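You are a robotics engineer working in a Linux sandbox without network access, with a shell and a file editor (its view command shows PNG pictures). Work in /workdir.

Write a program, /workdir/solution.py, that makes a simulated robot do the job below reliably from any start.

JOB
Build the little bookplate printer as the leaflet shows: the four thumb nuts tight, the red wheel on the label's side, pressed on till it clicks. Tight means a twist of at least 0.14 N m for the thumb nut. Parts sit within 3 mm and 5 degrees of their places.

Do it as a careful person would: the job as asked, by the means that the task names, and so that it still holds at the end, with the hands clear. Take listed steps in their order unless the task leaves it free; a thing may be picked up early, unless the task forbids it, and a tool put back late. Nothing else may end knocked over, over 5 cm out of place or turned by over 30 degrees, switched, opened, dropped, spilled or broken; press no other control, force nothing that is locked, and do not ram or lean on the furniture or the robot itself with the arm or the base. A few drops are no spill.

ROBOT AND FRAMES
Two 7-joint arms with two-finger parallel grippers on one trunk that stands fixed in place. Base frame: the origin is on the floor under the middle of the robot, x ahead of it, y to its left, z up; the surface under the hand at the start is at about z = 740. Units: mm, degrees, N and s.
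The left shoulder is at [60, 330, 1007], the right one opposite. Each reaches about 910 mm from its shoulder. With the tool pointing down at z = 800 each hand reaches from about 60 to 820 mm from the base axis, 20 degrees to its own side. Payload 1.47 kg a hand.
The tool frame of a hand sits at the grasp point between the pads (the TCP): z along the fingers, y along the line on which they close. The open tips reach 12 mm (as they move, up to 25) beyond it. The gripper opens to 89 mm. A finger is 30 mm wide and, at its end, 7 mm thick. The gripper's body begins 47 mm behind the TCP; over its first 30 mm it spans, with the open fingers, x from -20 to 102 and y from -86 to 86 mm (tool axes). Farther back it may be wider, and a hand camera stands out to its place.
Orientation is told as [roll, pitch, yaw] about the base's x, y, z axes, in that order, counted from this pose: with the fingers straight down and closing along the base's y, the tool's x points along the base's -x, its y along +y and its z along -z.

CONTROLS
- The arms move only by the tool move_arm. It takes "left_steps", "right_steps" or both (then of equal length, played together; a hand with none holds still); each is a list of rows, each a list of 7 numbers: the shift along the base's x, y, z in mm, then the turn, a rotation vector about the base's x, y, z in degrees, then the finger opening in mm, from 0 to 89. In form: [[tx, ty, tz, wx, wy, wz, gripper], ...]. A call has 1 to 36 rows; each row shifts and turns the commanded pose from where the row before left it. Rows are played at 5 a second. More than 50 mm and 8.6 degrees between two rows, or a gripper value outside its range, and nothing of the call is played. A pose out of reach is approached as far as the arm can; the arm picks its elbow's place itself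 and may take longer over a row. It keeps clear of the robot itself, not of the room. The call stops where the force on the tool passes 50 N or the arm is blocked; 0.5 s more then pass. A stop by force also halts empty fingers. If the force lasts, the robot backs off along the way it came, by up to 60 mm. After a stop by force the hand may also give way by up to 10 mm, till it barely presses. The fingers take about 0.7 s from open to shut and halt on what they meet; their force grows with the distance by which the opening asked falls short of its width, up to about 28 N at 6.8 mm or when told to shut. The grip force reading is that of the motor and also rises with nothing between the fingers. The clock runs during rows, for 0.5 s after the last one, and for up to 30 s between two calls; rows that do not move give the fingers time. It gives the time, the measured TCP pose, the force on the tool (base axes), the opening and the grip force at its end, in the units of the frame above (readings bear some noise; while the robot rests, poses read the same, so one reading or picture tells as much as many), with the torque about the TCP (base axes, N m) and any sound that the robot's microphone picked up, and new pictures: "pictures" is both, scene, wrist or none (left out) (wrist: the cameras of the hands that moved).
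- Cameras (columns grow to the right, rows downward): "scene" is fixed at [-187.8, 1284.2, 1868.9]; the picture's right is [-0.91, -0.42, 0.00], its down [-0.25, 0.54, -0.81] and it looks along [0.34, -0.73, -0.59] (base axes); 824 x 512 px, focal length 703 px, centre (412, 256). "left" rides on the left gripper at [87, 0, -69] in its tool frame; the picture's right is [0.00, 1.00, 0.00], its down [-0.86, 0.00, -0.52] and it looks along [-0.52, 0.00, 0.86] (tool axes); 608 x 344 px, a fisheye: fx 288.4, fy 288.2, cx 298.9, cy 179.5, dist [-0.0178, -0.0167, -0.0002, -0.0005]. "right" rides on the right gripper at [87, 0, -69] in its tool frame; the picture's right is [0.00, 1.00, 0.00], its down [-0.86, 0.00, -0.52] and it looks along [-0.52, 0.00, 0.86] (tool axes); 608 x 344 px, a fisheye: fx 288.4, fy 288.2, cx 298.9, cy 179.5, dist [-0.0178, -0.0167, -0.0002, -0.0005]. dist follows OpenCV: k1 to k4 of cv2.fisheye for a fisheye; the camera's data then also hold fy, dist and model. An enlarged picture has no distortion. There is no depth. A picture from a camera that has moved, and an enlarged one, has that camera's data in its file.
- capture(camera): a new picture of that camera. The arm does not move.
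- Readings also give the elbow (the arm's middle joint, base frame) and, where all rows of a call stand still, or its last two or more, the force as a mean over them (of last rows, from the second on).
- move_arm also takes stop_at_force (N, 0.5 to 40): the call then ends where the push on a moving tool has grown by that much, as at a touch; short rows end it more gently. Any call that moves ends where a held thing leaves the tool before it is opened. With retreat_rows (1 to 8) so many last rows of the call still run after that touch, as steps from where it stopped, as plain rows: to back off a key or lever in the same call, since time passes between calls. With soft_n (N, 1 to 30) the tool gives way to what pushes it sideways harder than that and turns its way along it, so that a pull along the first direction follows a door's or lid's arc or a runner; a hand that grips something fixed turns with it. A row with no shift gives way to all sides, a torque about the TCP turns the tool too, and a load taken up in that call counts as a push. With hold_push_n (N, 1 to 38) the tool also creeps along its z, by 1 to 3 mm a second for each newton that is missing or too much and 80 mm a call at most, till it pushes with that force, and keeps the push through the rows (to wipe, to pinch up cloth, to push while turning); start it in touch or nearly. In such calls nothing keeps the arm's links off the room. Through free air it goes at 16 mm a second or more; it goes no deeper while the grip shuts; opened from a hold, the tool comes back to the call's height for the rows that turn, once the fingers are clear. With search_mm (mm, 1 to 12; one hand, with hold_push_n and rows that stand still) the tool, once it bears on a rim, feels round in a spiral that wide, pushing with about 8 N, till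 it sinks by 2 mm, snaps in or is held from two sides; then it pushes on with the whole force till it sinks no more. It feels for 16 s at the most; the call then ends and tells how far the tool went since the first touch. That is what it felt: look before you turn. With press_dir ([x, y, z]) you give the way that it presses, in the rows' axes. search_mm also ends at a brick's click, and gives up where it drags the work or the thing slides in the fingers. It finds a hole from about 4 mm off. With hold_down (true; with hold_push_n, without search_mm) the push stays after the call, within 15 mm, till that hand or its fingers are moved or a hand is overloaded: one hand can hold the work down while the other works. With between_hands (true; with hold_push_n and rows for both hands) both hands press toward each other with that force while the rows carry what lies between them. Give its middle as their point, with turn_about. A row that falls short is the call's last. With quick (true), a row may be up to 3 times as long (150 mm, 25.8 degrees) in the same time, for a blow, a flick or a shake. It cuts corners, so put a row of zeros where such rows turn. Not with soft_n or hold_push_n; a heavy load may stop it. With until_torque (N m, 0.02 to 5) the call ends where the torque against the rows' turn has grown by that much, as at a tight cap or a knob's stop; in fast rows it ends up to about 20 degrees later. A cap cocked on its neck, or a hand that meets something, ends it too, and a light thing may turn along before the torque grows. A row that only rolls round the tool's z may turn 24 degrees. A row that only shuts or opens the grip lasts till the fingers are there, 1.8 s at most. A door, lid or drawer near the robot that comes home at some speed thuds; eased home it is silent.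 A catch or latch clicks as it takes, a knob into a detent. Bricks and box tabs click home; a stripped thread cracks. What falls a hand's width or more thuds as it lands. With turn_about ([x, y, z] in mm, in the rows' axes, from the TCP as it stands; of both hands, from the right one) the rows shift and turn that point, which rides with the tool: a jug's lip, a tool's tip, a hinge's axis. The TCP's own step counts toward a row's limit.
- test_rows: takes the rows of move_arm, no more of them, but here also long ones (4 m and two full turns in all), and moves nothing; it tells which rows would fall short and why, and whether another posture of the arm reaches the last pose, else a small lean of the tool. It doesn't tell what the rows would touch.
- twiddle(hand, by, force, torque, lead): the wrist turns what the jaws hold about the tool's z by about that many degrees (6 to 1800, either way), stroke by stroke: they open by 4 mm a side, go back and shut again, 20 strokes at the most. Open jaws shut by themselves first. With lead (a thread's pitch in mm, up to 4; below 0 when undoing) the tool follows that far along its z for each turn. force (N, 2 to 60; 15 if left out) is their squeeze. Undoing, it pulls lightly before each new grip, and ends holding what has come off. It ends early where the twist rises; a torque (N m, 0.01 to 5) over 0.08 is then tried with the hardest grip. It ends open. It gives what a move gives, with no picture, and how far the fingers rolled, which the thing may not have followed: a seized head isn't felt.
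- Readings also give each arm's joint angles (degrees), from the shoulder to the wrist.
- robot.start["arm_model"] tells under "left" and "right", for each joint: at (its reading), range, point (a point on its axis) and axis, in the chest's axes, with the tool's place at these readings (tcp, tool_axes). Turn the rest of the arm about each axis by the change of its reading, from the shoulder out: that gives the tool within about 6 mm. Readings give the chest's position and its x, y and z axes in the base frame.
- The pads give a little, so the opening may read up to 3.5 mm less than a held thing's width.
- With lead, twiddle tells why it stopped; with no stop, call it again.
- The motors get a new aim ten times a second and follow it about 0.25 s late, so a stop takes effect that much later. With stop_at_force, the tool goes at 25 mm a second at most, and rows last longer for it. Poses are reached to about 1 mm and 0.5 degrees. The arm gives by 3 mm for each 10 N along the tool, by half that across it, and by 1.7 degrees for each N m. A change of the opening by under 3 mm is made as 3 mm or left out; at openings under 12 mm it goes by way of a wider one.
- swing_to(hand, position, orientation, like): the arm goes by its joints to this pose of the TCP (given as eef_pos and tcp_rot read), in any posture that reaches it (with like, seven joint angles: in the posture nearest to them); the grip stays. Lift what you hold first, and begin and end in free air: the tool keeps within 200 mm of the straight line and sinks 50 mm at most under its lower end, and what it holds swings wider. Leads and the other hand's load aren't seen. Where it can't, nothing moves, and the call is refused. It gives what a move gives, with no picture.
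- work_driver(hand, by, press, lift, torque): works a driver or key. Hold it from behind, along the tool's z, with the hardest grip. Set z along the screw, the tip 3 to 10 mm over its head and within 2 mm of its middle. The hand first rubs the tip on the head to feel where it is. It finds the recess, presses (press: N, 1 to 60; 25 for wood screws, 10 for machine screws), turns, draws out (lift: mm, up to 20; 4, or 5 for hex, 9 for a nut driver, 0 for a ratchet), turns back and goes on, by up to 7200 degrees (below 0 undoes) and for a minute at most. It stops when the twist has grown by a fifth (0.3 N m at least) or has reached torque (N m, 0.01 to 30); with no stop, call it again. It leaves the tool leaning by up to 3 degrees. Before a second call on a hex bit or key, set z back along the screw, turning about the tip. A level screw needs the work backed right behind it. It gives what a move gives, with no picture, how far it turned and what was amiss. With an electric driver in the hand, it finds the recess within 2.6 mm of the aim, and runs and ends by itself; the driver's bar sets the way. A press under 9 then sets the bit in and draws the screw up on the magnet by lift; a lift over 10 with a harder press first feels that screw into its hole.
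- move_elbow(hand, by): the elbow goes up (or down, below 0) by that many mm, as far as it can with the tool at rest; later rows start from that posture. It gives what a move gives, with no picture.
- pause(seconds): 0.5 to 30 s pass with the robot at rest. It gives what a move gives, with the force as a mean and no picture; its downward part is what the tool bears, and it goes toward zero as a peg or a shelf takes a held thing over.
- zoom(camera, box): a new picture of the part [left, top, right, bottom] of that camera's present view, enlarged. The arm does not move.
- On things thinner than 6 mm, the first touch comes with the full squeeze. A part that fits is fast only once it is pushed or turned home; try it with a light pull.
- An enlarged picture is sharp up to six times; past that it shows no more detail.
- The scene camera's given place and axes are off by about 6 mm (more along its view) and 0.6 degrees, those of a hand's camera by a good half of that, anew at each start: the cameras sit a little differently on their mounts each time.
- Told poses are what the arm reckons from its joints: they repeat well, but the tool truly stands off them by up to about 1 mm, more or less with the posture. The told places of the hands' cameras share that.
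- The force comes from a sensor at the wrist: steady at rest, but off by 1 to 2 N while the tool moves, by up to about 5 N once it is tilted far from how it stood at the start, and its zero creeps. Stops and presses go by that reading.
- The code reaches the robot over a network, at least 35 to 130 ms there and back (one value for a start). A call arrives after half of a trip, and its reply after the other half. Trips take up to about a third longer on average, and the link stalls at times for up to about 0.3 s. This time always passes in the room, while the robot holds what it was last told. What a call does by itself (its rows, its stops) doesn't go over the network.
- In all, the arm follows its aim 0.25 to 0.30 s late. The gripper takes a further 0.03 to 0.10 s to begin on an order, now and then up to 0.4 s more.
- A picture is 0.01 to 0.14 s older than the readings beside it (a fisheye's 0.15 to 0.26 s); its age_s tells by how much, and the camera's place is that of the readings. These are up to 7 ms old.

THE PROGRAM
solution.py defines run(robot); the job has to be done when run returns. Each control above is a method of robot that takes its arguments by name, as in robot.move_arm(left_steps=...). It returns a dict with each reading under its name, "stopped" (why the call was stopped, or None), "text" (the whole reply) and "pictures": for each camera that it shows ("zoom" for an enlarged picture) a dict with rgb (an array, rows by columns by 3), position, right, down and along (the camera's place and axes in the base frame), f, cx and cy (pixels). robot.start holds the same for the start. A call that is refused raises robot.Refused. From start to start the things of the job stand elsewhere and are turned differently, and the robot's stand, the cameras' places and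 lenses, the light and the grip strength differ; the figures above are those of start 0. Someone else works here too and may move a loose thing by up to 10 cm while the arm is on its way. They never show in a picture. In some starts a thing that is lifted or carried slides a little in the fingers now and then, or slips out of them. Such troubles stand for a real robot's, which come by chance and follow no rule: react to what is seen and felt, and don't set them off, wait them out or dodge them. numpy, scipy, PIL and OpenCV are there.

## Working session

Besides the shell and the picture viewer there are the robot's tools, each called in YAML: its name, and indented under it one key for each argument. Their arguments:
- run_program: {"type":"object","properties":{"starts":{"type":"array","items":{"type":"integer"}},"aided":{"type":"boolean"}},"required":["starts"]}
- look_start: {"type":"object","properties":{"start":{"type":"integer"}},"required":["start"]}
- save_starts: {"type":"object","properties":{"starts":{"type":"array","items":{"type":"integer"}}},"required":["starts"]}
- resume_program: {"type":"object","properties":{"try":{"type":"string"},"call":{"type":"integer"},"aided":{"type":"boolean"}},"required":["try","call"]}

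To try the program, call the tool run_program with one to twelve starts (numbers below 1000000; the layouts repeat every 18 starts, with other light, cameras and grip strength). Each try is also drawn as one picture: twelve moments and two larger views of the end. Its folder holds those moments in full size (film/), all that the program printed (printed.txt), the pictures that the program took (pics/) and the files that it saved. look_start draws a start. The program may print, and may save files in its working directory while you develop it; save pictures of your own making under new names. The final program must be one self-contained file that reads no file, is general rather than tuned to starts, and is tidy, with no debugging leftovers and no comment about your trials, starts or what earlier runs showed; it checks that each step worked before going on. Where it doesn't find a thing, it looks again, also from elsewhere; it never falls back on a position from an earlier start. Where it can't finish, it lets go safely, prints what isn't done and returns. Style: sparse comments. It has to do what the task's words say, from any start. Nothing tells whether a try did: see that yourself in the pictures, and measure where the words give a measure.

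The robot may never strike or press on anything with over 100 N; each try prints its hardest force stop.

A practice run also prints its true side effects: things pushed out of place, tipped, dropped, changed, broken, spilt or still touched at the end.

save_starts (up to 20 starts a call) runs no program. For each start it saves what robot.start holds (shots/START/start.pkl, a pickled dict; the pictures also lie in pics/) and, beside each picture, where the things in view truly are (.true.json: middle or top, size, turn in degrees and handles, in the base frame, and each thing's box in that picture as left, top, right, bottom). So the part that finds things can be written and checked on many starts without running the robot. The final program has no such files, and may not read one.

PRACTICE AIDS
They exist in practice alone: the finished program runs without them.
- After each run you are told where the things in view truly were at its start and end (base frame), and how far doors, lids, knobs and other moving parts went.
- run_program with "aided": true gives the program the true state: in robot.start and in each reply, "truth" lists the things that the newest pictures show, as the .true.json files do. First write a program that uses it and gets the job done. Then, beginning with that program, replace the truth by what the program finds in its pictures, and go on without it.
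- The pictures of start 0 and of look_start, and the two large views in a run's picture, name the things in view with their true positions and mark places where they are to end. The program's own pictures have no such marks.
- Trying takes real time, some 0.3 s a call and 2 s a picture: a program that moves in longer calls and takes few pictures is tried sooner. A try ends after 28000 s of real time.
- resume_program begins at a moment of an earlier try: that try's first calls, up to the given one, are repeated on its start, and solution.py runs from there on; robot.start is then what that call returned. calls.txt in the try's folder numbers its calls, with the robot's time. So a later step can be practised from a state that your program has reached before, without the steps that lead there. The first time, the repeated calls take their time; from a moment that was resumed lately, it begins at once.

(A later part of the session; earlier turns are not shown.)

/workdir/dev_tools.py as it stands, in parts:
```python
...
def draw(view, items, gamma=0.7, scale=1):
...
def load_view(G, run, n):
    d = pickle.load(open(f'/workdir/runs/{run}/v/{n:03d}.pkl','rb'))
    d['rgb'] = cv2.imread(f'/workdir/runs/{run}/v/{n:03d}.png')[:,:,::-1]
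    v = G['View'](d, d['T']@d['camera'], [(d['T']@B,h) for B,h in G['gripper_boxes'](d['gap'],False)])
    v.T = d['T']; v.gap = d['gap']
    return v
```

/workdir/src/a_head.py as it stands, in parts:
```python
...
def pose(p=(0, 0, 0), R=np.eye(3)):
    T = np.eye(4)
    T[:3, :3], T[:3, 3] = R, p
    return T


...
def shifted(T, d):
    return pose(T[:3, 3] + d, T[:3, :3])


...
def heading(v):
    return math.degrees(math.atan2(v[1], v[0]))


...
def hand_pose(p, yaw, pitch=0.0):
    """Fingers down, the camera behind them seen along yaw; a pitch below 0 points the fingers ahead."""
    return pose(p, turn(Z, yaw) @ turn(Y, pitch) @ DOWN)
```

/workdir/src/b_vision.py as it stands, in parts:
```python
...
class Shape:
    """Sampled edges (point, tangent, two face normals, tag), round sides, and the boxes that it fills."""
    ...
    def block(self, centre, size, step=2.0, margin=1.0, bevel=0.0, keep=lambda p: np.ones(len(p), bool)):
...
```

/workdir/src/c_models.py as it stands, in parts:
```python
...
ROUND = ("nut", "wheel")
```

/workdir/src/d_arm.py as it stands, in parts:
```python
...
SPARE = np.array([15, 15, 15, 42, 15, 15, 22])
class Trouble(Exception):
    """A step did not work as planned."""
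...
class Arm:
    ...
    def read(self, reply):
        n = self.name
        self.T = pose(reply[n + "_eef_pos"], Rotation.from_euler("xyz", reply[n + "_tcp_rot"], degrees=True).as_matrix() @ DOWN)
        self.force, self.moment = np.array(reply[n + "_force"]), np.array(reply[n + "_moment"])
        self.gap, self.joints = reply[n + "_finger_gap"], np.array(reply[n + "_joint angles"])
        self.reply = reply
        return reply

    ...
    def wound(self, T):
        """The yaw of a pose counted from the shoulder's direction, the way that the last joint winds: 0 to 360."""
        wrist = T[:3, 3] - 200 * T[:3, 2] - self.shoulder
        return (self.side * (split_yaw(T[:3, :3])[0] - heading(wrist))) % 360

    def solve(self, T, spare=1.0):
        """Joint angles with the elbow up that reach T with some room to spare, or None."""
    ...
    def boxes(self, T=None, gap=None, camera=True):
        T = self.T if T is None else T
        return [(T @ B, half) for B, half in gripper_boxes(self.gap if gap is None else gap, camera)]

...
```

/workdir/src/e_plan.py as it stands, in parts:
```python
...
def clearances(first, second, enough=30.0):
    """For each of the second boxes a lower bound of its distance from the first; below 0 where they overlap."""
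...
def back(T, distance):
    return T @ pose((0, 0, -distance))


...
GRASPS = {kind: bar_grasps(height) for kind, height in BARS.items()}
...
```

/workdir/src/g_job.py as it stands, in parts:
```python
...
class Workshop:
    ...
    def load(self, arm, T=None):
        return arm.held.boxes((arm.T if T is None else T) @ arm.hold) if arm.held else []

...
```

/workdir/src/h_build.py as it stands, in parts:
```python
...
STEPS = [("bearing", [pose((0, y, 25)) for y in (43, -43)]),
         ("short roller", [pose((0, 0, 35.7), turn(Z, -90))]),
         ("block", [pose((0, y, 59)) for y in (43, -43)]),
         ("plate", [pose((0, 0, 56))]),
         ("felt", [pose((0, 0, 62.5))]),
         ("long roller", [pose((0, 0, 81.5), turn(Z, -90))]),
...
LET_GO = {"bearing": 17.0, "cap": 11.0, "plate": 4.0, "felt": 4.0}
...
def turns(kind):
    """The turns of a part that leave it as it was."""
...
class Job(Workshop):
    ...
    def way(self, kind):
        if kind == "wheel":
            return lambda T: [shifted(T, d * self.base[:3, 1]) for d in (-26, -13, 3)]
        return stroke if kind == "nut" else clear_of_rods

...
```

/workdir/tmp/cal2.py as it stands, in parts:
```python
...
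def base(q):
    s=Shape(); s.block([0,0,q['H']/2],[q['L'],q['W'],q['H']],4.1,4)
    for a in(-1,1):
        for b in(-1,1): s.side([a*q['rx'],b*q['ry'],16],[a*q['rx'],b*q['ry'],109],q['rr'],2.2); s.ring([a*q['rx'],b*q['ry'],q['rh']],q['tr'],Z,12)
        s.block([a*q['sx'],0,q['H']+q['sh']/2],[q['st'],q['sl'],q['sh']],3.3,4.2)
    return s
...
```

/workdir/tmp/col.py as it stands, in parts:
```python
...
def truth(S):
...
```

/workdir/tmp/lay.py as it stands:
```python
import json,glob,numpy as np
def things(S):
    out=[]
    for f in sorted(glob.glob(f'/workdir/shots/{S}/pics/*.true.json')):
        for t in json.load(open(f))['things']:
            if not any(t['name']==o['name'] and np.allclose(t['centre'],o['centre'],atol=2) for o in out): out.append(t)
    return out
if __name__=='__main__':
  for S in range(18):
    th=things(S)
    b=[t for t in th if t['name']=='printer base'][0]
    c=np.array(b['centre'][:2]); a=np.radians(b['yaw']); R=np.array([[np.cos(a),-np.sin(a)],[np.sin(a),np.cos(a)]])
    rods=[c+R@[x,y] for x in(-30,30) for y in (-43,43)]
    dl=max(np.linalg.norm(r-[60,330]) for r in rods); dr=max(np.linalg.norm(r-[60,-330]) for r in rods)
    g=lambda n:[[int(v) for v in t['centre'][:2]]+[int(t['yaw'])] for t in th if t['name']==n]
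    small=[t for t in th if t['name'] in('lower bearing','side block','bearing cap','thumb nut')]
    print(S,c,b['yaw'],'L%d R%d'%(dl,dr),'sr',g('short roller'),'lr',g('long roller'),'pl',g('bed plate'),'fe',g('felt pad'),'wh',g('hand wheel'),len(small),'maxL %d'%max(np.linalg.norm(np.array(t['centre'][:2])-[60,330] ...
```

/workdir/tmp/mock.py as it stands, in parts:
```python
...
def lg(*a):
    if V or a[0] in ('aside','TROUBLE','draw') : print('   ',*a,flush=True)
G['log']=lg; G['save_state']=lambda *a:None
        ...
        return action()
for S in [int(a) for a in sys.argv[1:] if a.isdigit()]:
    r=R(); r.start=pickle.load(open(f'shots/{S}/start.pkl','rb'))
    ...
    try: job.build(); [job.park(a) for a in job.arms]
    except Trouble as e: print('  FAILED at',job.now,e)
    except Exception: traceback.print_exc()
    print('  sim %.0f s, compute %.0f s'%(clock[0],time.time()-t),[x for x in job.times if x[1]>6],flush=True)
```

```bash
cd /workdir && cat > tmp/all_mock.sh <<'E'
cd /workdir
(OMP_NUM_THREADS=1 timeout 560 python3 tmp/mock.py 0 2 4 6 8 10 12 14 16 > tmp/o1.txt 2>&1 & OMP_NUM_THREADS=1 timeout 560 python3 tmp/mock.py 1 3 5 7 9 11 13 15 17 > tmp/o2.txt 2>&1; wait); cat tmp/o1.txt tmp/o2.txt | cut -c1-220
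E
bash tmp/all_mock.sh
```

```text
== layout 0
    aside block [584.9 245.4 772. ] -> [470.8 279.6 772. ] [0. 0. 1.] 14.7 left 84 [ 0.3  0.  -1. ] [ 0.3 -0.  -1. ]
    aside cap [398.3 391.5 748. ] -> [510.8 239.6 757. ] [0. 1. 0.] 12.6 left 16.0 [-0. -0. -1.] [ 0.  0. -1.]
    aside cap [510.8 239.6 757. ] -> [510.8 239.6 757. ] [0. 1. 0.] 8.1 left 16.0 [ 0.  0. -1.] [ 0.  0. -1.]
    aside cap [510.8 239.6 757. ] -> [510.8 239.6 757. ] [0. 1. 0.] 8.1 left 16.0 [ 0.  0. -1.] [ 0.  0. -1.]
    aside cap [510.8 239.6 757. ] -> [510.8 239.6 757. ] [0. 1. 0.] 8.1 left 16.0 [ 0.  0. -1.] [ 0.  0. -1.]
    aside cap [510.8 239.6 757. ] -> [510.8 239.6 757. ] [0. 1. 0.] 8.1 left 16.0 [ 0.  0. -1.] [ 0.  0. -1.]
    aside cap [510.8 239.6 757. ] -> [510.8 239.6 757. ] [0. 1. 0.] 8.1 left 16.0 [ 0.  0. -1.] [ 0.  0. -1.]
    aside cap [510.8 239.6 757. ] -> [510.8 239.6 757. ] [0. 1. 0.] 8.1 left 16.0 [ 0.  0. -1.] [ 0.  0. -1.]
    aside cap [510.8 239.6 757. ] -> [510.8 239.6 757. ] [0. 1. 0.] 8.1 left 16.0 [ 0.  0. -1.] [ 0.  0. -1.]
  FAILED at cap1 no cap could be taken up
  sim 415 s, compute 26 s []
== layout 2
    draw [np.float64(32.71150871268916), np.float64(-1.756269440672845)]
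    draw [np.float64(3.3385368195022296), np.float64(-13.570711528687928)]
    draw [np.float64(10.784856844349335), np.float64(4.419032347885527)]
    draw [np.float64(0.19973032391634166), np.float64(0.2348014926087108)]
    aside bearing [653.1 142.3 760. ] -> [570.6 139.  760. ] [0. 0. 1.] 10.8 left 16 [ 0.3  0.  -1. ] [ 0.2 -0.1 -1. ]
  FAILED at block1 no block could be taken up
  sim 236 s, compute 14 s []
== layout 4
  !! start: unreachable left [ 451.5  324.7 1049.9] yaw 0 tilt 0 in begin
    aside nut [534.6 411.3 757.5] -> [454.9 453.3 757.5] [0. 0. 1.] 15.9 left 25.5 [ 0.3 -0.  -1. ] [ 0.2  0.1 -1. ]
    aside nut [274.8 482.6 752.5] -> [454.9 453.3 761.8] [0. 1. 0.] 31.7 left 25.5 [ 0.  -0.4 -0.9] [ 0.  -0.7 -0.7]
    aside nut [454.9 453.3 761.8] -> [454.9 453.3 761.8] [0.9 0.5 0. ] 9.8 left 25.5 [ 0.  0. -1.] [ 0.  0. -1.]
    aside nut [454.9 453.3 761.8] -> [454.9 453.3 761.8] [0.9 0.5 0. ] 8.9 left 25.5 [ 0.  0. -1.] [ 0.  0. -1.]
    aside nut [454.9 453.3 761.8] -> [454.9 453.3 761.8] [0.9 0.5 0. ] 8.9 left 25.5 [ 0.  0. -1.] [ 0.  0. -1.]
    aside nut [454.9 453.3 761.8] -> [454.9 453.3 761.8] [0.9 0.5 0. ] 8.9 left 25.5 [ 0.  0. -1.] [ 0.  0. -1.]
    aside nut [454.9 453.3 761.8] -> [454.9 453.3 761.8] [0.9 0.5 0. ] 8.9 left 25.5 [ 0.  0. -1.] [ 0.  0. -1.]
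    aside nut [454.9 453.3 761.8] -> [454.9 453.3 761.8] [0.9 0.5 0. ] 8.9 left 25.5 [ 0.  0. -1.] [ 0.  0. -1.]
    aside nut [454.9 453.3 761.8] -> [454.9 453.3 761.8] [0.9 0.5 0. ] 8.9 left 25.5 [ 0.  0. -1.] [ 0.  0. -1.]
  FAILED at nut3 no nut could be taken up
  sim 868 s, compute 81 s [('nut2', 12.5)]
== layout 6
    aside block [653. 221. 772.] -> [520.8 277.6 772. ] [0. 0. 1.] 27.2 right 84 [ 0.9  0.  -0.5] [ 0.4  0.8 -0.5]
  !! felt0: part in view 0.5
  !! cap1: load hit -1.6 left [620.5 309.  808.8]
  sim 969 s, compute 14 s []
== layout 8
  !! plate0: part in view 0.5
    aside nut [330.1 367.  754.5] -> [509.  347.7 757.5] [0. 0. 1.] 22.7 right 25.5 [ 0.3  0.2 -0.9] [ 0.3  0.4 -0.9]
    aside nut [323.3 307.8 752.8] -> [509.  247.7 761.8] [-0.5 -0.9  0. ] 17.8 right 25.5 [ 0.3  0.  -1. ] [ 0.1  0.2 -1. ]
    aside nut [509.  247.7 761.8] -> [509.  247.7 761.8] [-1.  0.  0.] 9.7 left 25.5 [-0. -0. -1.] [-0.  0. -1.]
    aside nut [509.  247.7 761.8] -> [509.  247.7 761.8] [-1.  0.  0.] 8.8 left 25.5 [-0.  0. -1.] [-0.  0. -1.]
    aside nut [509.  247.7 761.8] -> [509.  247.7 761.8] [-1.  0.  0.] 8.8 left 25.5 [-0.  0. -1.] [-0.  0. -1.]
    aside nut [509.  247.7 761.8] -> [509.  247.7 761.8] [-1.  0.  0.] 8.8 left 25.5 [-0.  0. -1.] [-0.  0. -1.]
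    aside nut [509.  247.7 761.8] -> [509.  247.7 761.8] [-1.  0.  0.] 8.8 left 25.5 [-0.  0. -1.] [-0.  0. -1.]
    aside nut [509.  247.7 761.8] -> [509.  247.7 761.8] [-1.  0.  0.] 8.8 left 25.5 [-0.  0. -1.] [-0.  0. -1.]
    aside nut [509.  247.7 761.8] -> [509.  247.7 761.8] [-1.  0.  0.] 8.8 left 25.5 [-0.  0. -1.] [-0.  0. -1.]
  FAILED at nut3 no nut could be taken up
  sim 882 s, compute 97 s [('nut2', 7.0)]
== layout 10
  !! felt0: part in view 0.5
    aside nut [378.5 360.2 753.1] -> [517.6 349.4 757.5] [0. 0. 1.] 28.0 right 25.5 [ 0.4  0.2 -0.9] [ 0.3  0.4 -0.9]
  sim 949 s, compute 16 s [('nut3', 6.5)]
== layout 12
    aside block [570.9 134.2 772. ] -> [539.6 237.8 772. ] [0. 0. 1.] 2.4 left 16 [-0.  0. -1.] [ 0.  0. -1.]
    draw [np.float64(-42.259206661514206), np.float64(-41.74018162237406)]
    draw [np.float64(-12.001501680709037), np.float64(-29.329979369559695)]
    draw [np.float64(-0.588352984647459), np.float64(-0.5455406439635408)]
    aside bearing [739.9 282.1 760. ] -> [539.6 177.8 760. ] [0. 0. 1.] 23.7 left 84 [ 0.5  0.2 -0.9] [ 0.2  0.4 -0.9]
    aside bearing [724.8 401.8 760. ] -> [599.4 377.8 760. ] [0. 0. 1.] 10.5 left 16 [ 0.3 -0.  -1. ] [ 0.1  0.2 -1. ]
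  !! bearing1: load hit -2.1 left [718.3 402.5 820. ]
  !! plate0: part in view 0.5
  !! felt0: part in view 0.5
    aside nut [539.5 423.2 757.5] -> [539.3 417.8 757.5] [0. 0. 1.] 4.4 left 25.5 [-0.  0. -1.] [ 0.  0. -1.]
    aside nut [628.7 190.9 757.5] -> [539.6 237.8 757.5] [0. 0. 1.] 4.4 left 25.5 [-0.  0. -1.] [ 0.  0. -1.]
    aside nut [539.3 417.8 757.5] -> [539.3 417.8 757.5] [0. 0. 1.] 4.4 left 25.5 [ 0.  0. -1.] [ 0.  0. -1.]
    aside nut [539.6 237.8 757.5] -> [539.6 237.8 757.5] [0. 0. 1.] 4.1 left 25.5 [ 0.  0. -1.] [ 0.  0. -1.]
    aside nut [539.3 417.8 757.5] -> [539.3 417.8 757.5] [0. 0. 1.] 4.4 left 25.5 [ 0.  0. -1.] [ 0.  0. -1.]
    aside nut [539.6 237.8 757.5] -> [539.6 237.8 757.5] [0. 0. 1.] 4.1 left 25.5 [ 0.  0. -1.] [ 0.  0. -1.]
    aside nut [539.3 417.8 757.5] -> [539.3 417.8 757.5] [0. 0. 1.] 4.4 left 25.5 [ 0.  0. -1.] [ 0.  0. -1.]
== layout 1
  !! block1: load hit -0.9 left [568.6 283.9 834.3]
    aside nut [593. 210. 757.] -> [510.9 199.6 757.5] [0. 0. 1.] 20.3 right 25.5 [ 0.3  0.  -1. ] [ 0.   0.3 -1. ]
  sim 961 s, compute 14 s []
== layout 3
  !! plate0: part in view 0.5
  FAILED at cap1 no cap could be taken up
  sim 279 s, compute 11 s []
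== layout 5
    aside block [685. 345. 772.] -> [650.9 219.6 772. ] [0. 0. 1.] 14.8 left 84 [ 0.3  0.  -1. ] [ 0.3 -0.  -1. ]
  !! plate0: part in view 0.5
  !! felt0: part in view 0.5
    aside nut [426. 267. 748.] -> [510.9 219.6 757.5] [0. 0. 1.] 15.9 right 25.5 [ 0.3  0.  -1. ] [ 0.1  0.2 -1. ]
  sim 957 s, compute 18 s []
== layout 7
  !! felt0: part in view 0.5
    aside cap [375.4 253.1 748. ] -> [579.6 183.8 757. ] [-0.9 -0.5  0. ] 24.9 right 84 [ 0.3 -0.  -1. ] [ 0.2  0.1 -1. ]
    aside cap [579.6 183.8 757. ] -> [579.6 183.8 757. ] [ 0. -1.  0.] 8.8 left 16.0 [-0. -0. -1.] [-0. -0. -1.]
    aside cap [579.6 183.8 757. ] -> [579.6 183.8 757. ] [ 0. -1.  0.] 8.2 left 16.0 [-0. -0. -1.] [-0. -0. -1.]
    aside cap [579.6 183.8 757. ] -> [579.6 183.8 757. ] [ 0. -1.  0.] 8.2 left 16.0 [-0. -0. -1.] [-0. -0. -1.]
    aside cap [579.6 183.8 757. ] -> [579.6 183.8 757. ] [ 0. -1.  0.] 8.2 left 16.0 [-0. -0. -1.] [-0. -0. -1.]
    aside cap [579.6 183.8 757. ] -> [579.6 183.8 757. ] [ 0. -1.  0.] 8.2 left 16.0 [-0. -0. -1.] [-0. -0. -1.]
    aside cap [579.6 183.8 757. ] -> [579.6 183.8 757. ] [ 0. -1.  0.] 8.2 left 16.0 [-0. -0. -1.] [-0. -0. -1.]
    aside cap [579.6 183.8 757. ] -> [579.6 183.8 757. ] [ 0. -1.  0.] 8.2 left 16.0 [-0. -0. -1.] [-0. -0. -1.]
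  FAILED at cap1 no cap could be taken up
  sim 424 s, compute 22 s []
== layout 9
    aside cap [357.5  87.6 757. ] -> [ 499.6 -330.4  757. ] [0. 0. 1.] 4.2 right 16 [ 0. -0. -1.] [ 0.  0. -1.]
    draw [np.float64(42.71524870375819), np.float64(45.26923280253172)]
    draw [np.float64(30.38248880213866), np.float64(15.074396567234686)]
    draw [np.float64(1.7313848483919072), np.float64(3.683798423548749)]
    aside bearing [339.9 410.6 760. ] -> [402.  369.9 760. ] [0. 0. 1.] 9.7 left 16 [-0.2  0.1 -1. ] [-0.3  0.  -1. ]
    aside block [517.9 387.1 772. ] -> [462.  369.7 772. ] [ 0. -0. -1.] 9.6 left 16 [-0. -0. -1.] [ 0. -0. -1.]
    aside block [462.  369.7 772. ] -> [462.  369.7 772. ] [ 0. -0. -1.] 5.7 left 16 [ 0. -0. -1.] [ 0. -0. -1.]
    aside block [462.  369.7 772. ] -> [462.  369.7 772. ] [ 0. -0. -1.] 5.7 left 16 [ 0. -0. -1.] [ 0. -0. -1.]
    aside block [462.  369.7 772. ] -> [462.  369.7 772. ] [ 0. -0. -1.] 5.7 left 16 [ 0. -0. -1.] [ 0. -0. -1.]
    aside block [462.  369.7 772. ] -> [462.  369.7 772. ] [ 0. -0. -1.] 5.7 left 16 [ 0. -0. -1.] [ 0. -0. -1.]
    aside block [462.  369.7 772. ] -> [462.  369.7 772. ] [ 0. -0. -1.] 5.7 left 16 [ 0. -0. -1.] [ 0. -0. -1.]
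    aside block [462.  369.7 772. ] -> [462.  369.7 772. ] [ 0. -0. -1.] 5.7 left 16 [ 0. -0. -1.] [ 0. -0. -1.]
    aside block [462.  369.7 772. ] -> [462.  369.7 772. ] [ 0. -0. -1.] 5.7 left 16 [ 0. -0. -1.] [ 0. -0. -1.]
  FAILED at block1 no block could be taken up
  sim 328 s, compute 9 s []
== layout 11
  !! plate0: part in view 0.5
    aside cap [372.5 232.8 748. ] -> [519.6 190.3 757. ] [0. 0. 1.] 18.7 right 84 [ 0.3  0.  -1. ] [ 0.1  0.2 -1. ]
    aside nut [375.9 115.3 752.8] -> [499.6 190.3 761.8] [-1.  0.  0.] 15.6 left 25.5 [ 0. -0. -1.] [-0.  0. -1.]
    aside nut [499.6 190.3 761.8] -> [499.6 190.3 761.8] [-1.  0.  0.] 9.0 left 25.5 [-0.  0. -1.] [-0.  0. -1.]
    aside nut [499.6 190.3 761.8] -> [499.6 190.3 761.8] [-1.  0.  0.] 9.0 left 25.5 [-0.  0. -1.] [-0.  0. -1.]
    aside nut [499.6 190.3 761.8] -> [499.6 190.3 761.8] [-1.  0.  0.] 9.0 left 25.5 [-0.  0. -1.] [-0.  0. -1.]
    aside nut [499.6 190.3 761.8] -> [499.6 190.3 761.8] [-1.  0.  0.] 9.0 left 25.5 [-0.  0. -1.] [-0.  0. -1.]
    aside nut [499.6 190.3 761.8] -> [499.6 190.3 761.8] [-1.  0.  0.] 9.0 left 25.5 [-0.  0. -1.] [-0.  0. -1.]
    aside nut [499.6 190.3 761.8] -> [499.6 190.3 761.8] [-1.  0.  0.] 9.0 left 25.5 [-0.  0. -1.] [-0.  0. -1.]
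    aside nut [499.6 190.3 761.8] -> [499.6 190.3 761.8] [-1.  0.  0.] 9.0 left 25.5 [-0.  0. -1.] [-0.  0. -1.]
  FAILED at nut3 no nut could be taken up
  sim 875 s, compute 93 s []
== layout 13
    aside bearing [384.7 442.9 761.4] -> [540.6 273.9 760. ] [0. 0. 1.] 15.4 left 16 [ 0.4 -0.3 -0.8] [-0.3  0.  -0.9]
  !! plate0: part in view 0.5
  !! felt0: part in view 0.5
    aside nut [428.  530.  752.4] -> [500.2 473.9 757.5] [0. 0. 1.] 8.9 left 25.5 [ 0.  -0.3 -0.9] [ 0.  0. -1.]
    aside nut [624.2 412.5 757.5] -> [520.3 413.9 757.5] [0. 0. 1.] 15.1 left 25.5 [ 0.3 -0.  -1. ] [ 0.3  0.  -1. ]
    aside nut [402.2 347.7 757.4] -> [520.4 373.9 757.5] [0. 0. 1.] 7.4 left 25.5 [-0.1 -0.1 -1. ] [ 0.  0. -1.]
  sim 989 s, compute 20 s []
== layout 15
    draw [np.float64(-42.00709898535422), np.float64(-41.9929005534899)]
    draw [np.float64(-11.731053984435286), np.float64(-29.560124387830236)]
    draw [np.float64(-0.17805856527097005), np.float64(-0.39982714040625944)]
    aside bearing [735. 125. 760.] -> [540.9 139.6 760. ] [0. 0. 1.] 10.9 left 16 [ 0.  0. -1.] [ 0.  0. -1.]
    aside nut [695. 344. 757.] -> [540.9 159.6 757.5] [0. 0. 1.] 5.6 left 25.5 [ 0.  0. -1.] [ 0.  0. -1.]
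  sim 1016 s, compute 30 s [('nut2', 10.7)]
== layout 17
    aside short roller [ 649.5 -150.5  767. ] -> [510.4 208.7 765. ] [0. 0. 1.] 6.0 right 32 [ 0. -0. -1.] [ 0.  0. -1.]
    aside block [685.5 393.1 772. ] -> [510.8 388.7 772. ] [0. 0. 1.] 15.2 left 84 [ 0.3 -0.  -1. ] [ 0.3 -0.  -1. ]
  !! plate0: part in view 0.5
    aside nut [428.7 428.2 749.1] -> [510.9 448.7 757.5] [0. 0. 1.] 10.1 left 25.5 [ 0.3 -0.  -1. ] [ 0.  0. -1.]
  sim 970 s, compute 21 s [('short roller0', 6.9)]
```

```bash
cd /workdir && python3 - <<'E'
import re
s=open('tmp/mock.py').read()
s=s.replace("    except Trouble as e: print('  FAILED at',job.now,e)\n","""    except Trouble as e:
        print('  FAILED at',job.now,e); why(job)
""")
s=s.replace("for S in [int(a) for a in sys.argv[1:] if a.isdigit()]:","""def reason(job,arm,T,width,room,way):
    if T[2,2]>-0.4: return 'tilt'
    if not 24<arm.wound(T)<336: return 'wound'
    gap=min(89,width+5); poses=way(T)
    for P in [T]+poses+[back(T,20),back(T,45)]:
        c=clearances(arm.boxes(P,gap),room,8)
        if c.min()<=.8: return 'hit(%d)'%c.argmin()
    for n,P,sp in (('T',T,1),('back',back(T,60),.7),('p0',poses[0],.7),('p-1',poses[-1],.7)):
        if arm.solve(P,sp) is None:
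            q=arm.solve(P,-5); return 'ik-%s %s'%(n,None if q is None else np.flatnonzero((q<arm.limits[:,0]+sp*SPARE)|(q>arm.limits[:,1]-sp*np.minimum(SPARE,22)))+1)
    return 'ok'
def why(job):
    import collections
    kind=job.now[:-1]
    if kind not in dict(STEPS): return
    place=dict(STEPS)[kind][int(job.now[-1])]; way=job.way(kind); print('   base',job.base[:3,3],heading(job.base[:3,0]),'mat',job.bench.mat[:3,3])
    goals=[shifted(job.base@place@pose(R=R),LET_GO.get(kind,0)*Z) for R in turns(kind)]
    for th in job.loose:
        if th.kind!=kind: continue
        room=job.room(th)
        for arm in job.arms:
            gs=[g for g in GRASPS[kind] if g.true]
            print('   ',th.T[:3,3],arm.name,'take',dict(collections.Counter(reason(job,arm,th.T@g.G,g.width,room,upward) for g in gs)))
            print('        put',dict(collections.Counter(reason(job,arm,P@g.G,g.width,room,way) for g in gs[::(7 if kind in ROUND else 1)] for P in goals)))
for S in [int(a) for a in sys.argv[1:] if a.isdigit()]:""")
s=s.replace("if V or a[0] in ('aside','TROUBLE','draw') : print('   ',*a,flush=True)","""if a[0]=='aside':
        JOB[0].asides=getattr(JOB[0],'asides',[])+[JOB[0].now]
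        if JOB[0].asides.count(JOB[0].now)>3: raise Trouble('loop')
    if V or a[0] in ('aside','TROUBLE') : print('   ',*a,flush=True)""")
open('tmp/mock.py','w').write(s)
E
(OMP_NUM_THREADS=1 python3 tmp/mock.py 2 3 9 > tmp/o1.txt & OMP_NUM_THREADS=1 python3 tmp/mock.py 12 > tmp/o2.txt; wait); cat tmp/o1.txt tmp/o2.txt | cut -c1-250; python3 - <<'E'
import pickle,numpy as np
s=pickle.load(open('/workdir/shots/0/start.pkl','rb')); print(np.array(s['arm_model']['left']['range']).T)
E
```

```text
== layout 2
    aside bearing [653.1 142.3 760. ] -> [570.6 139.  760. ] [0. 0. 1.] 10.8 left 16 [ 0.3  0.  -1. ] [ 0.2 -0.1 -1. ]
  FAILED at block1 no block could be taken up
   base [593.2 -60.6 749. ] 89.93967352285092 mat [580.5 -61.  749. ]
    [708.4 278.1 772. ] left take {'hit(4)': 36}
        put {'ok': 48, 'tilt': 72, 'ik-T None': 24}
    [708.4 278.1 772. ] right take {'hit(4)': 36}
        put {'ok': 72, 'tilt': 72}
  sim 236 s, compute 17 s []
== layout 3
  !! plate0: part in view 0.5
  FAILED at cap1 no cap could be taken up
   base [485. -10. 749.] -89.99999999999999 mat [430.9 -10.4 749. ]
    [546. 255. 757.] left take {'hit(4)': 36}
        put {'ok': 48, 'hit(27)': 4, 'hit(25)': 4, 'hit(26)': 16}
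    [546. 255. 757.] right take {'hit(4)': 36}
        put {'ok': 48, 'hit(27)': 4, 'hit(25)': 4, 'hit(26)': 16}
  sim 279 s, compute 13 s []
== layout 9
    aside cap [357.5  87.6 757. ] -> [ 499.6 -330.4  757. ] [0. 0. 1.] 4.2 right 16 [ 0. -0. -1.] [ 0.  0. -1.]
    aside bearing [339.9 410.6 760. ] -> [402.  369.9 760. ] [0. 0. 1.] 9.7 left 16 [-0.2  0.1 -1. ] [-0.3  0.  -1. ]
    aside block [517.9 387.1 772. ] -> [462.  369.7 772. ] [ 0. -0. -1.] 9.6 left 16 [-0. -0. -1.] [ 0. -0. -1.]
    aside block [462.  369.7 772. ] -> [462.  369.7 772. ] [ 0. -0. -1.] 5.7 left 16 [ 0. -0. -1.] [ 0. -0. -1.]
    aside block [462.  369.7 772. ] -> [462.  369.7 772. ] [ 0. -0. -1.] 5.7 left 16 [ 0. -0. -1.] [ 0. -0. -1.]
  FAILED at block1 loop
   base [448.9 -37.1 749. ] 88.97759625620705 mat [430.7 -10.2 749. ]
    [462.  369.7 772. ] left take {'tilt': 36}
        put {'ok': 72, 'tilt': 72}
    [462.  369.7 772. ] right take {'tilt': 36}
        put {'ok': 72, 'tilt': 72}
  sim 262 s, compute 10 s []
== layout 12
    aside block [570.9 134.2 772. ] -> [539.6 237.8 772. ] [0. 0. 1.] 2.4 left 16 [-0.  0. -1.] [ 0.  0. -1.]
    aside bearing [739.9 282.1 760. ] -> [539.6 177.8 760. ] [0. 0. 1.] 23.7 left 84 [ 0.5  0.2 -0.9] [ 0.2  0.4 -0.9]
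    aside bearing [724.8 401.8 760. ] -> [599.4 377.8 760. ] [0. 0. 1.] 10.5 left 16 [ 0.3 -0.  -1. ] [ 0.1  0.2 -1. ]
  !! bearing1: load hit -2.1 left [718.3 402.5 820. ]
  !! plate0: part in view 0.5
  !! felt0: part in view 0.5
    aside nut [539.5 423.2 757.5] -> [539.3 417.8 757.5] [0. 0. 1.] 4.4 left 25.5 [-0.  0. -1.] [ 0.  0. -1.]
    aside nut [628.7 190.9 757.5] -> [539.6 237.8 757.5] [0. 0. 1.] 4.4 left 25.5 [-0.  0. -1.] [ 0.  0. -1.]
    aside nut [539.3 417.8 757.5] -> [539.3 417.8 757.5] [0. 0. 1.] 4.4 left 25.5 [ 0.  0. -1.] [ 0.  0. -1.]
  FAILED at nut2 loop
   base [643.7  36.4 749. ] -89.94667917463875 mat [629.8  37.9 749. ]
    [539.6 237.8 757.5] left take {'wound': 4, 'ok': 20}
        put {'ik-back None': 80, 'wound': 12, 'ik-T [7]': 4}
    [539.6 237.8 757.5] right take {'ik-T None': 20, 'wound': 4}
        put {'ik-T [4]': 80, 'ik-T [4 7]': 4, 'wound': 12}
    [539.3 417.8 757.5] left take {'wound': 4, 'ok': 20}
        put {'ik-back None': 80, 'wound': 12, 'ik-T [7]': 4}
    [539.3 417.8 757.5] right take {'ik-T None': 22, 'wound': 2}
        put {'ik-T [4]': 80, 'ik-T [4 7]': 4, 'wound': 12}
  sim 741 s, compute 184 s []
[[-175. -116. -175.   -3. -175.  -95. -175.]
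 [ 175.  118.  175.  181.  175.  178.  175.]]
```

```bash
cd /workdir && python3 - <<'E'
import sys; sys.path[:0]=['/workdir','/workdir/tmp']
from col import *
import pickle
np.set_printoptions(precision=1,suppress=True)
d=pickle.load(open('tmp/found2.pkl','rb'))
print([(k,T[:3,3],round(heading(T[:3,0]))) for k,T,f in d['loose']])
print([(k,T[:3,3],round(heading(T[:3,0]))) for k,T,f in truth(3)[0]])
ims=[]
for n in (5,6,7):
    v=load_view(G,'020_start38',n); sh=Shape()
    for B,h in d['bench']['behind']:
        s=Shape(); s.block((0,0,0),2*h,6); im=None
        ims.append(None) if False else None
    items=[]
    for B,h in d['bench']['behind']:
        s=Shape(); s.block((0,0,0),2*h,6); s.boxes=[]; items.append((s,B))
    ims.append(draw(v,items))
h=max(i.shape[0] for i in ims)
cv2.imwrite('tmp/a.png',np.vstack([cv2.resize(i,(900,int(i.shape[0]*900/i.shape[1]))) for i in ims[1:]]))
E
```

```text
[('plate', array([ 495.6, -320.4,  761. ]), -90), ('felt', array([488.4, -60.4, 759.5]), 90), ('long roller', array([ 650.7, -225.2,  767. ]), 180), ('short roller', array([ 650.3, -300.3,  767. ]), -180), ('wheel', array([ 626.5, -445.4,  769.5]), 0), ('block', array([447. , 345.9, 772. ]), -106), ('block', array([708.4, 278.1, 772. ]), -85), ('bearing', array([538.1, 136.6, 760. ]), 74), ('bearing', array([653.1, 142.3, 760. ]), 4), ('cap', array([506.1, 371.2, 754.7]), -86), ('cap', array([557.6, 366.9, 755.1]), 83), ('nut', array([658.3, 248.2, 757.5]), 0), ('nut', array([499.1, 217.5, 757.5]), 0), ('nut', array([608.5, 353.5, 757.5]), 0), ('nut', array([430.4,  87.7, 752.7]), 170)]
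[('base', array([485., -10., 749.]), -90), ('bearing', array([335., 155., 760.]), -176), ('bearing', array([410., 418., 760.]), 160), ('block', array([511., 371., 772.]), 16), ('block', array([296., 247., 772.]), 94), ('cap', array([413., 272., 757.]), -49), ('cap', array([546., 255., 757.]), 80), ('short roller', array([ 500., -250.,  767.]), 180), ('long roller', array([ 499.5, -175. ,  767. ]), 180), ('plate', array([ 345., -270.,  761.]), -90), ('felt', array([338., -10., 759.]), -90), ('nut', array([406., 340., 757.]), -13), ('nut', array([481., 221., 757.]), 127), ('nut', array([303., 399., 757.]), 27), ('nut', array([356., 113., 757.]), 38), ('wheel', array([ 505. , -375. ,  769.5]), -112)]
```

View /workdir/tmp/a.png

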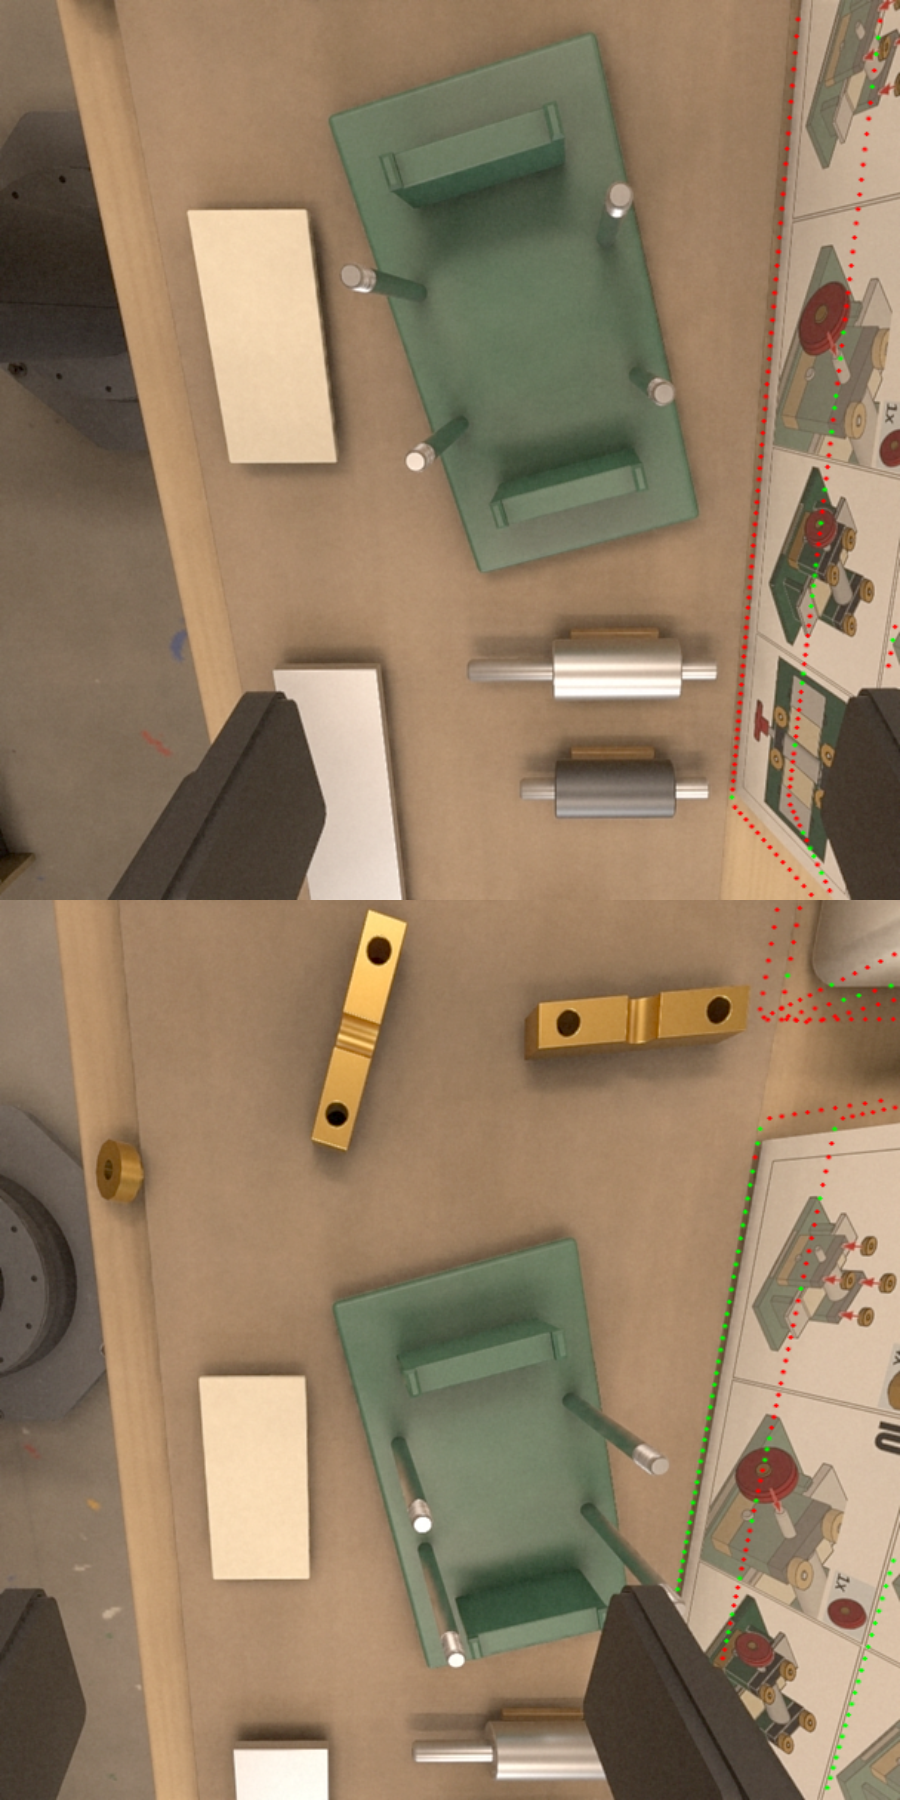

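```bash
cd /workdir && python3 - <<'E'
import sys; sys.path[:0]=['/workdir','/workdir/tmp']
from col import *
import pickle
np.set_printoptions(precision=1,suppress=True)
d=pickle.load(open('tmp/found2.pkl','rb'))
print(d['bench']['behind'])
ims=[]
for n in range(1,13):
    v=load_view(G,'020_start38',n); print(n,v.eye)
    items=[]
    for B,h in d['bench']['behind']:
        s=Shape(); s.block((0,0,0),2*h,6); s.boxes=[]; items.append((s,B))
    if v.eye[1]>-50 and n>2: ims.append(draw(v,items))
ims=[cv2.resize(i,(700,700)) for i in ims[-4:]]
cv2.imwrite('tmp/a.png',np.vstack([np.hstack(ims[:2]),np.hstack(ims[2:])]))
E
```

```text
[(array([[   1. ,    0. ,    0. ,  810.4],
       [  -0. ,    1. ,    0. , -111.2],
       [  -0. ,   -0. ,    1. ,  787. ],
       [   0. ,    0. ,    0. ,    1. ]]), array([ 50., 220.,  47.])), (array([[   0.9,    0. ,    0.3,  790.4],
       [  -0. ,    1. ,   -0. , -111.2],
       [  -0.3,   -0. ,    0.9,  899. ],
       [   0. ,    0. ,    0. ,    1. ]]), array([ 10., 220., 170.])), (array([[  1. ,   0. ,   0. , 788.8],
       [ -0. ,   1. ,   0. , 303.8],
       [ -0. ,  -0. ,   1. , 787. ],
       [  0. ,   0. ,   0. ,   1. ]]), array([ 72., 155.,  47.])), (array([[  0.9,   0. ,   0.3, 790.8],
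       [ -0. ,   1. ,  -0. , 303.8],
       [ -0.3,  -0. ,   0.9, 899. ],
       [  0. ,   0. ,   0. ,   1. ]]), array([ 10., 155., 170.]))]
1 [ 311.9  247.7 1161.3]
2 [ 311.2 -249.4 1162.3]
3 [ 527.7 -415.3 1089.3]
4 [ 628.3 -294.8 1088.9]
5 [ 528.  -175.4 1088.5]
6 [ 628.4  -54.7 1089.7]
7 [ 528.2   64.6 1089.2]
8 [ 527.7  304.6 1088.7]
9 [ 627.8  184.5 1089.7]
10 [ 527.7   65.5 1088.9]
11 [ 628.3  -55.2 1088.5]
12 [ 528.9 -175.3 1089.2]
```

View /workdir/tmp/a.png

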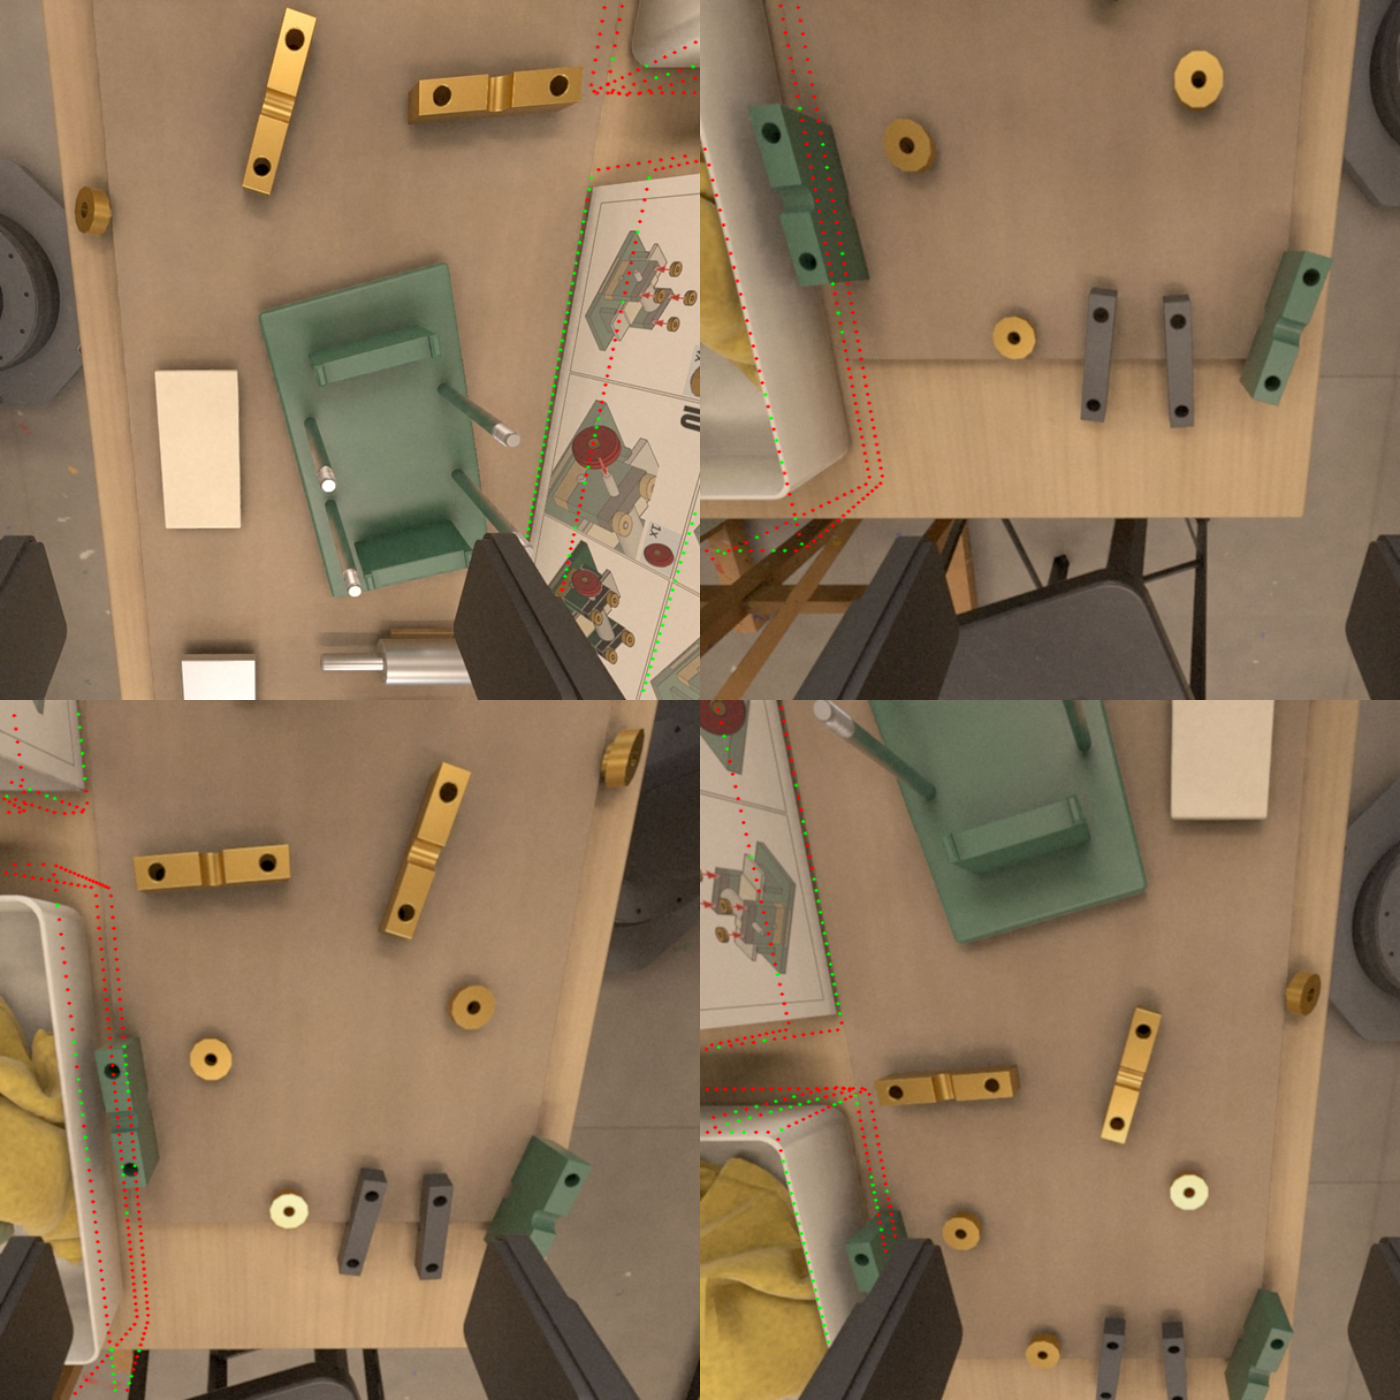

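```bash
cd /workdir && python3 - <<'E'
import sys; sys.path[:0]=['/workdir','/workdir/tmp']
from col import *
import pickle
np.set_printoptions(precision=1,suppress=True)
class R: pass
for S in (0,12,15):
    r=R(); r.start=pickle.load(open(f'shots/{S}/start.pkl','rb'))
    a=Arm(r,'left'); print(a.shoulder, np.linalg.norm(np.diff(a.points,axis=0),axis=1), np.linalg.norm(a.tool[:3,3]-a.points[-1]))
for z in (790,876,906,936):
    print(z,[(d,None if q is None else round(q[3])) for d in range(640,741,10) for q in [a.solve(hand_pose((60+d*.87,330-d*.493,z),80),0)]])
E
grep -h " q \[" runs/*/log.txt | awk -F'q \\[' '{print $2}' | awk '{print $4}' | sort -n | uniq -c | head -20
```

```text
[  60.1  330.  1006.9] [  0.  293.   52.4 351.2   0.  123.2] 149.80003337783336
[  60.1  330.1 1006.9] [  0.  293.   52.6 351.1   0.  123.2] 149.80033377799924
[  60.1  329.8 1007.1] [  0.  293.   52.5 351.2   0.  123.2] 149.80003337783336
790 [(640, 82), (650, 78), (660, 75), (670, 70), (680, 66), (690, 60), (700, 54), (710, 48), (720, 37), (730, None), (740, None)]
876 [(640, 78), (650, 74), (660, 70), (670, 65), (680, 60), (690, 54), (700, 47), (710, 37), (720, None), (730, None), (740, None)]
906 [(640, 75), (650, 71), (660, 67), (670, 62), (680, 57), (690, 50), (700, 42), (710, None), (720, None), (730, None), (740, None)]
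936 [(640, 72), (650, 68), (660, 63), (670, 58), (680, 51), (690, 44), (700, 30), (710, None), (720, None), (730, None), (740, None)]
      1 47
      1 48
      1 60
      1 61
      2 63
      2 64
      4 65
      2 66
      4 67
      5 68
      9 69
     18 70
     35 71
     33 72
     31 73
     35 74
     20 75
     28 76
     11 77
     12 78
```

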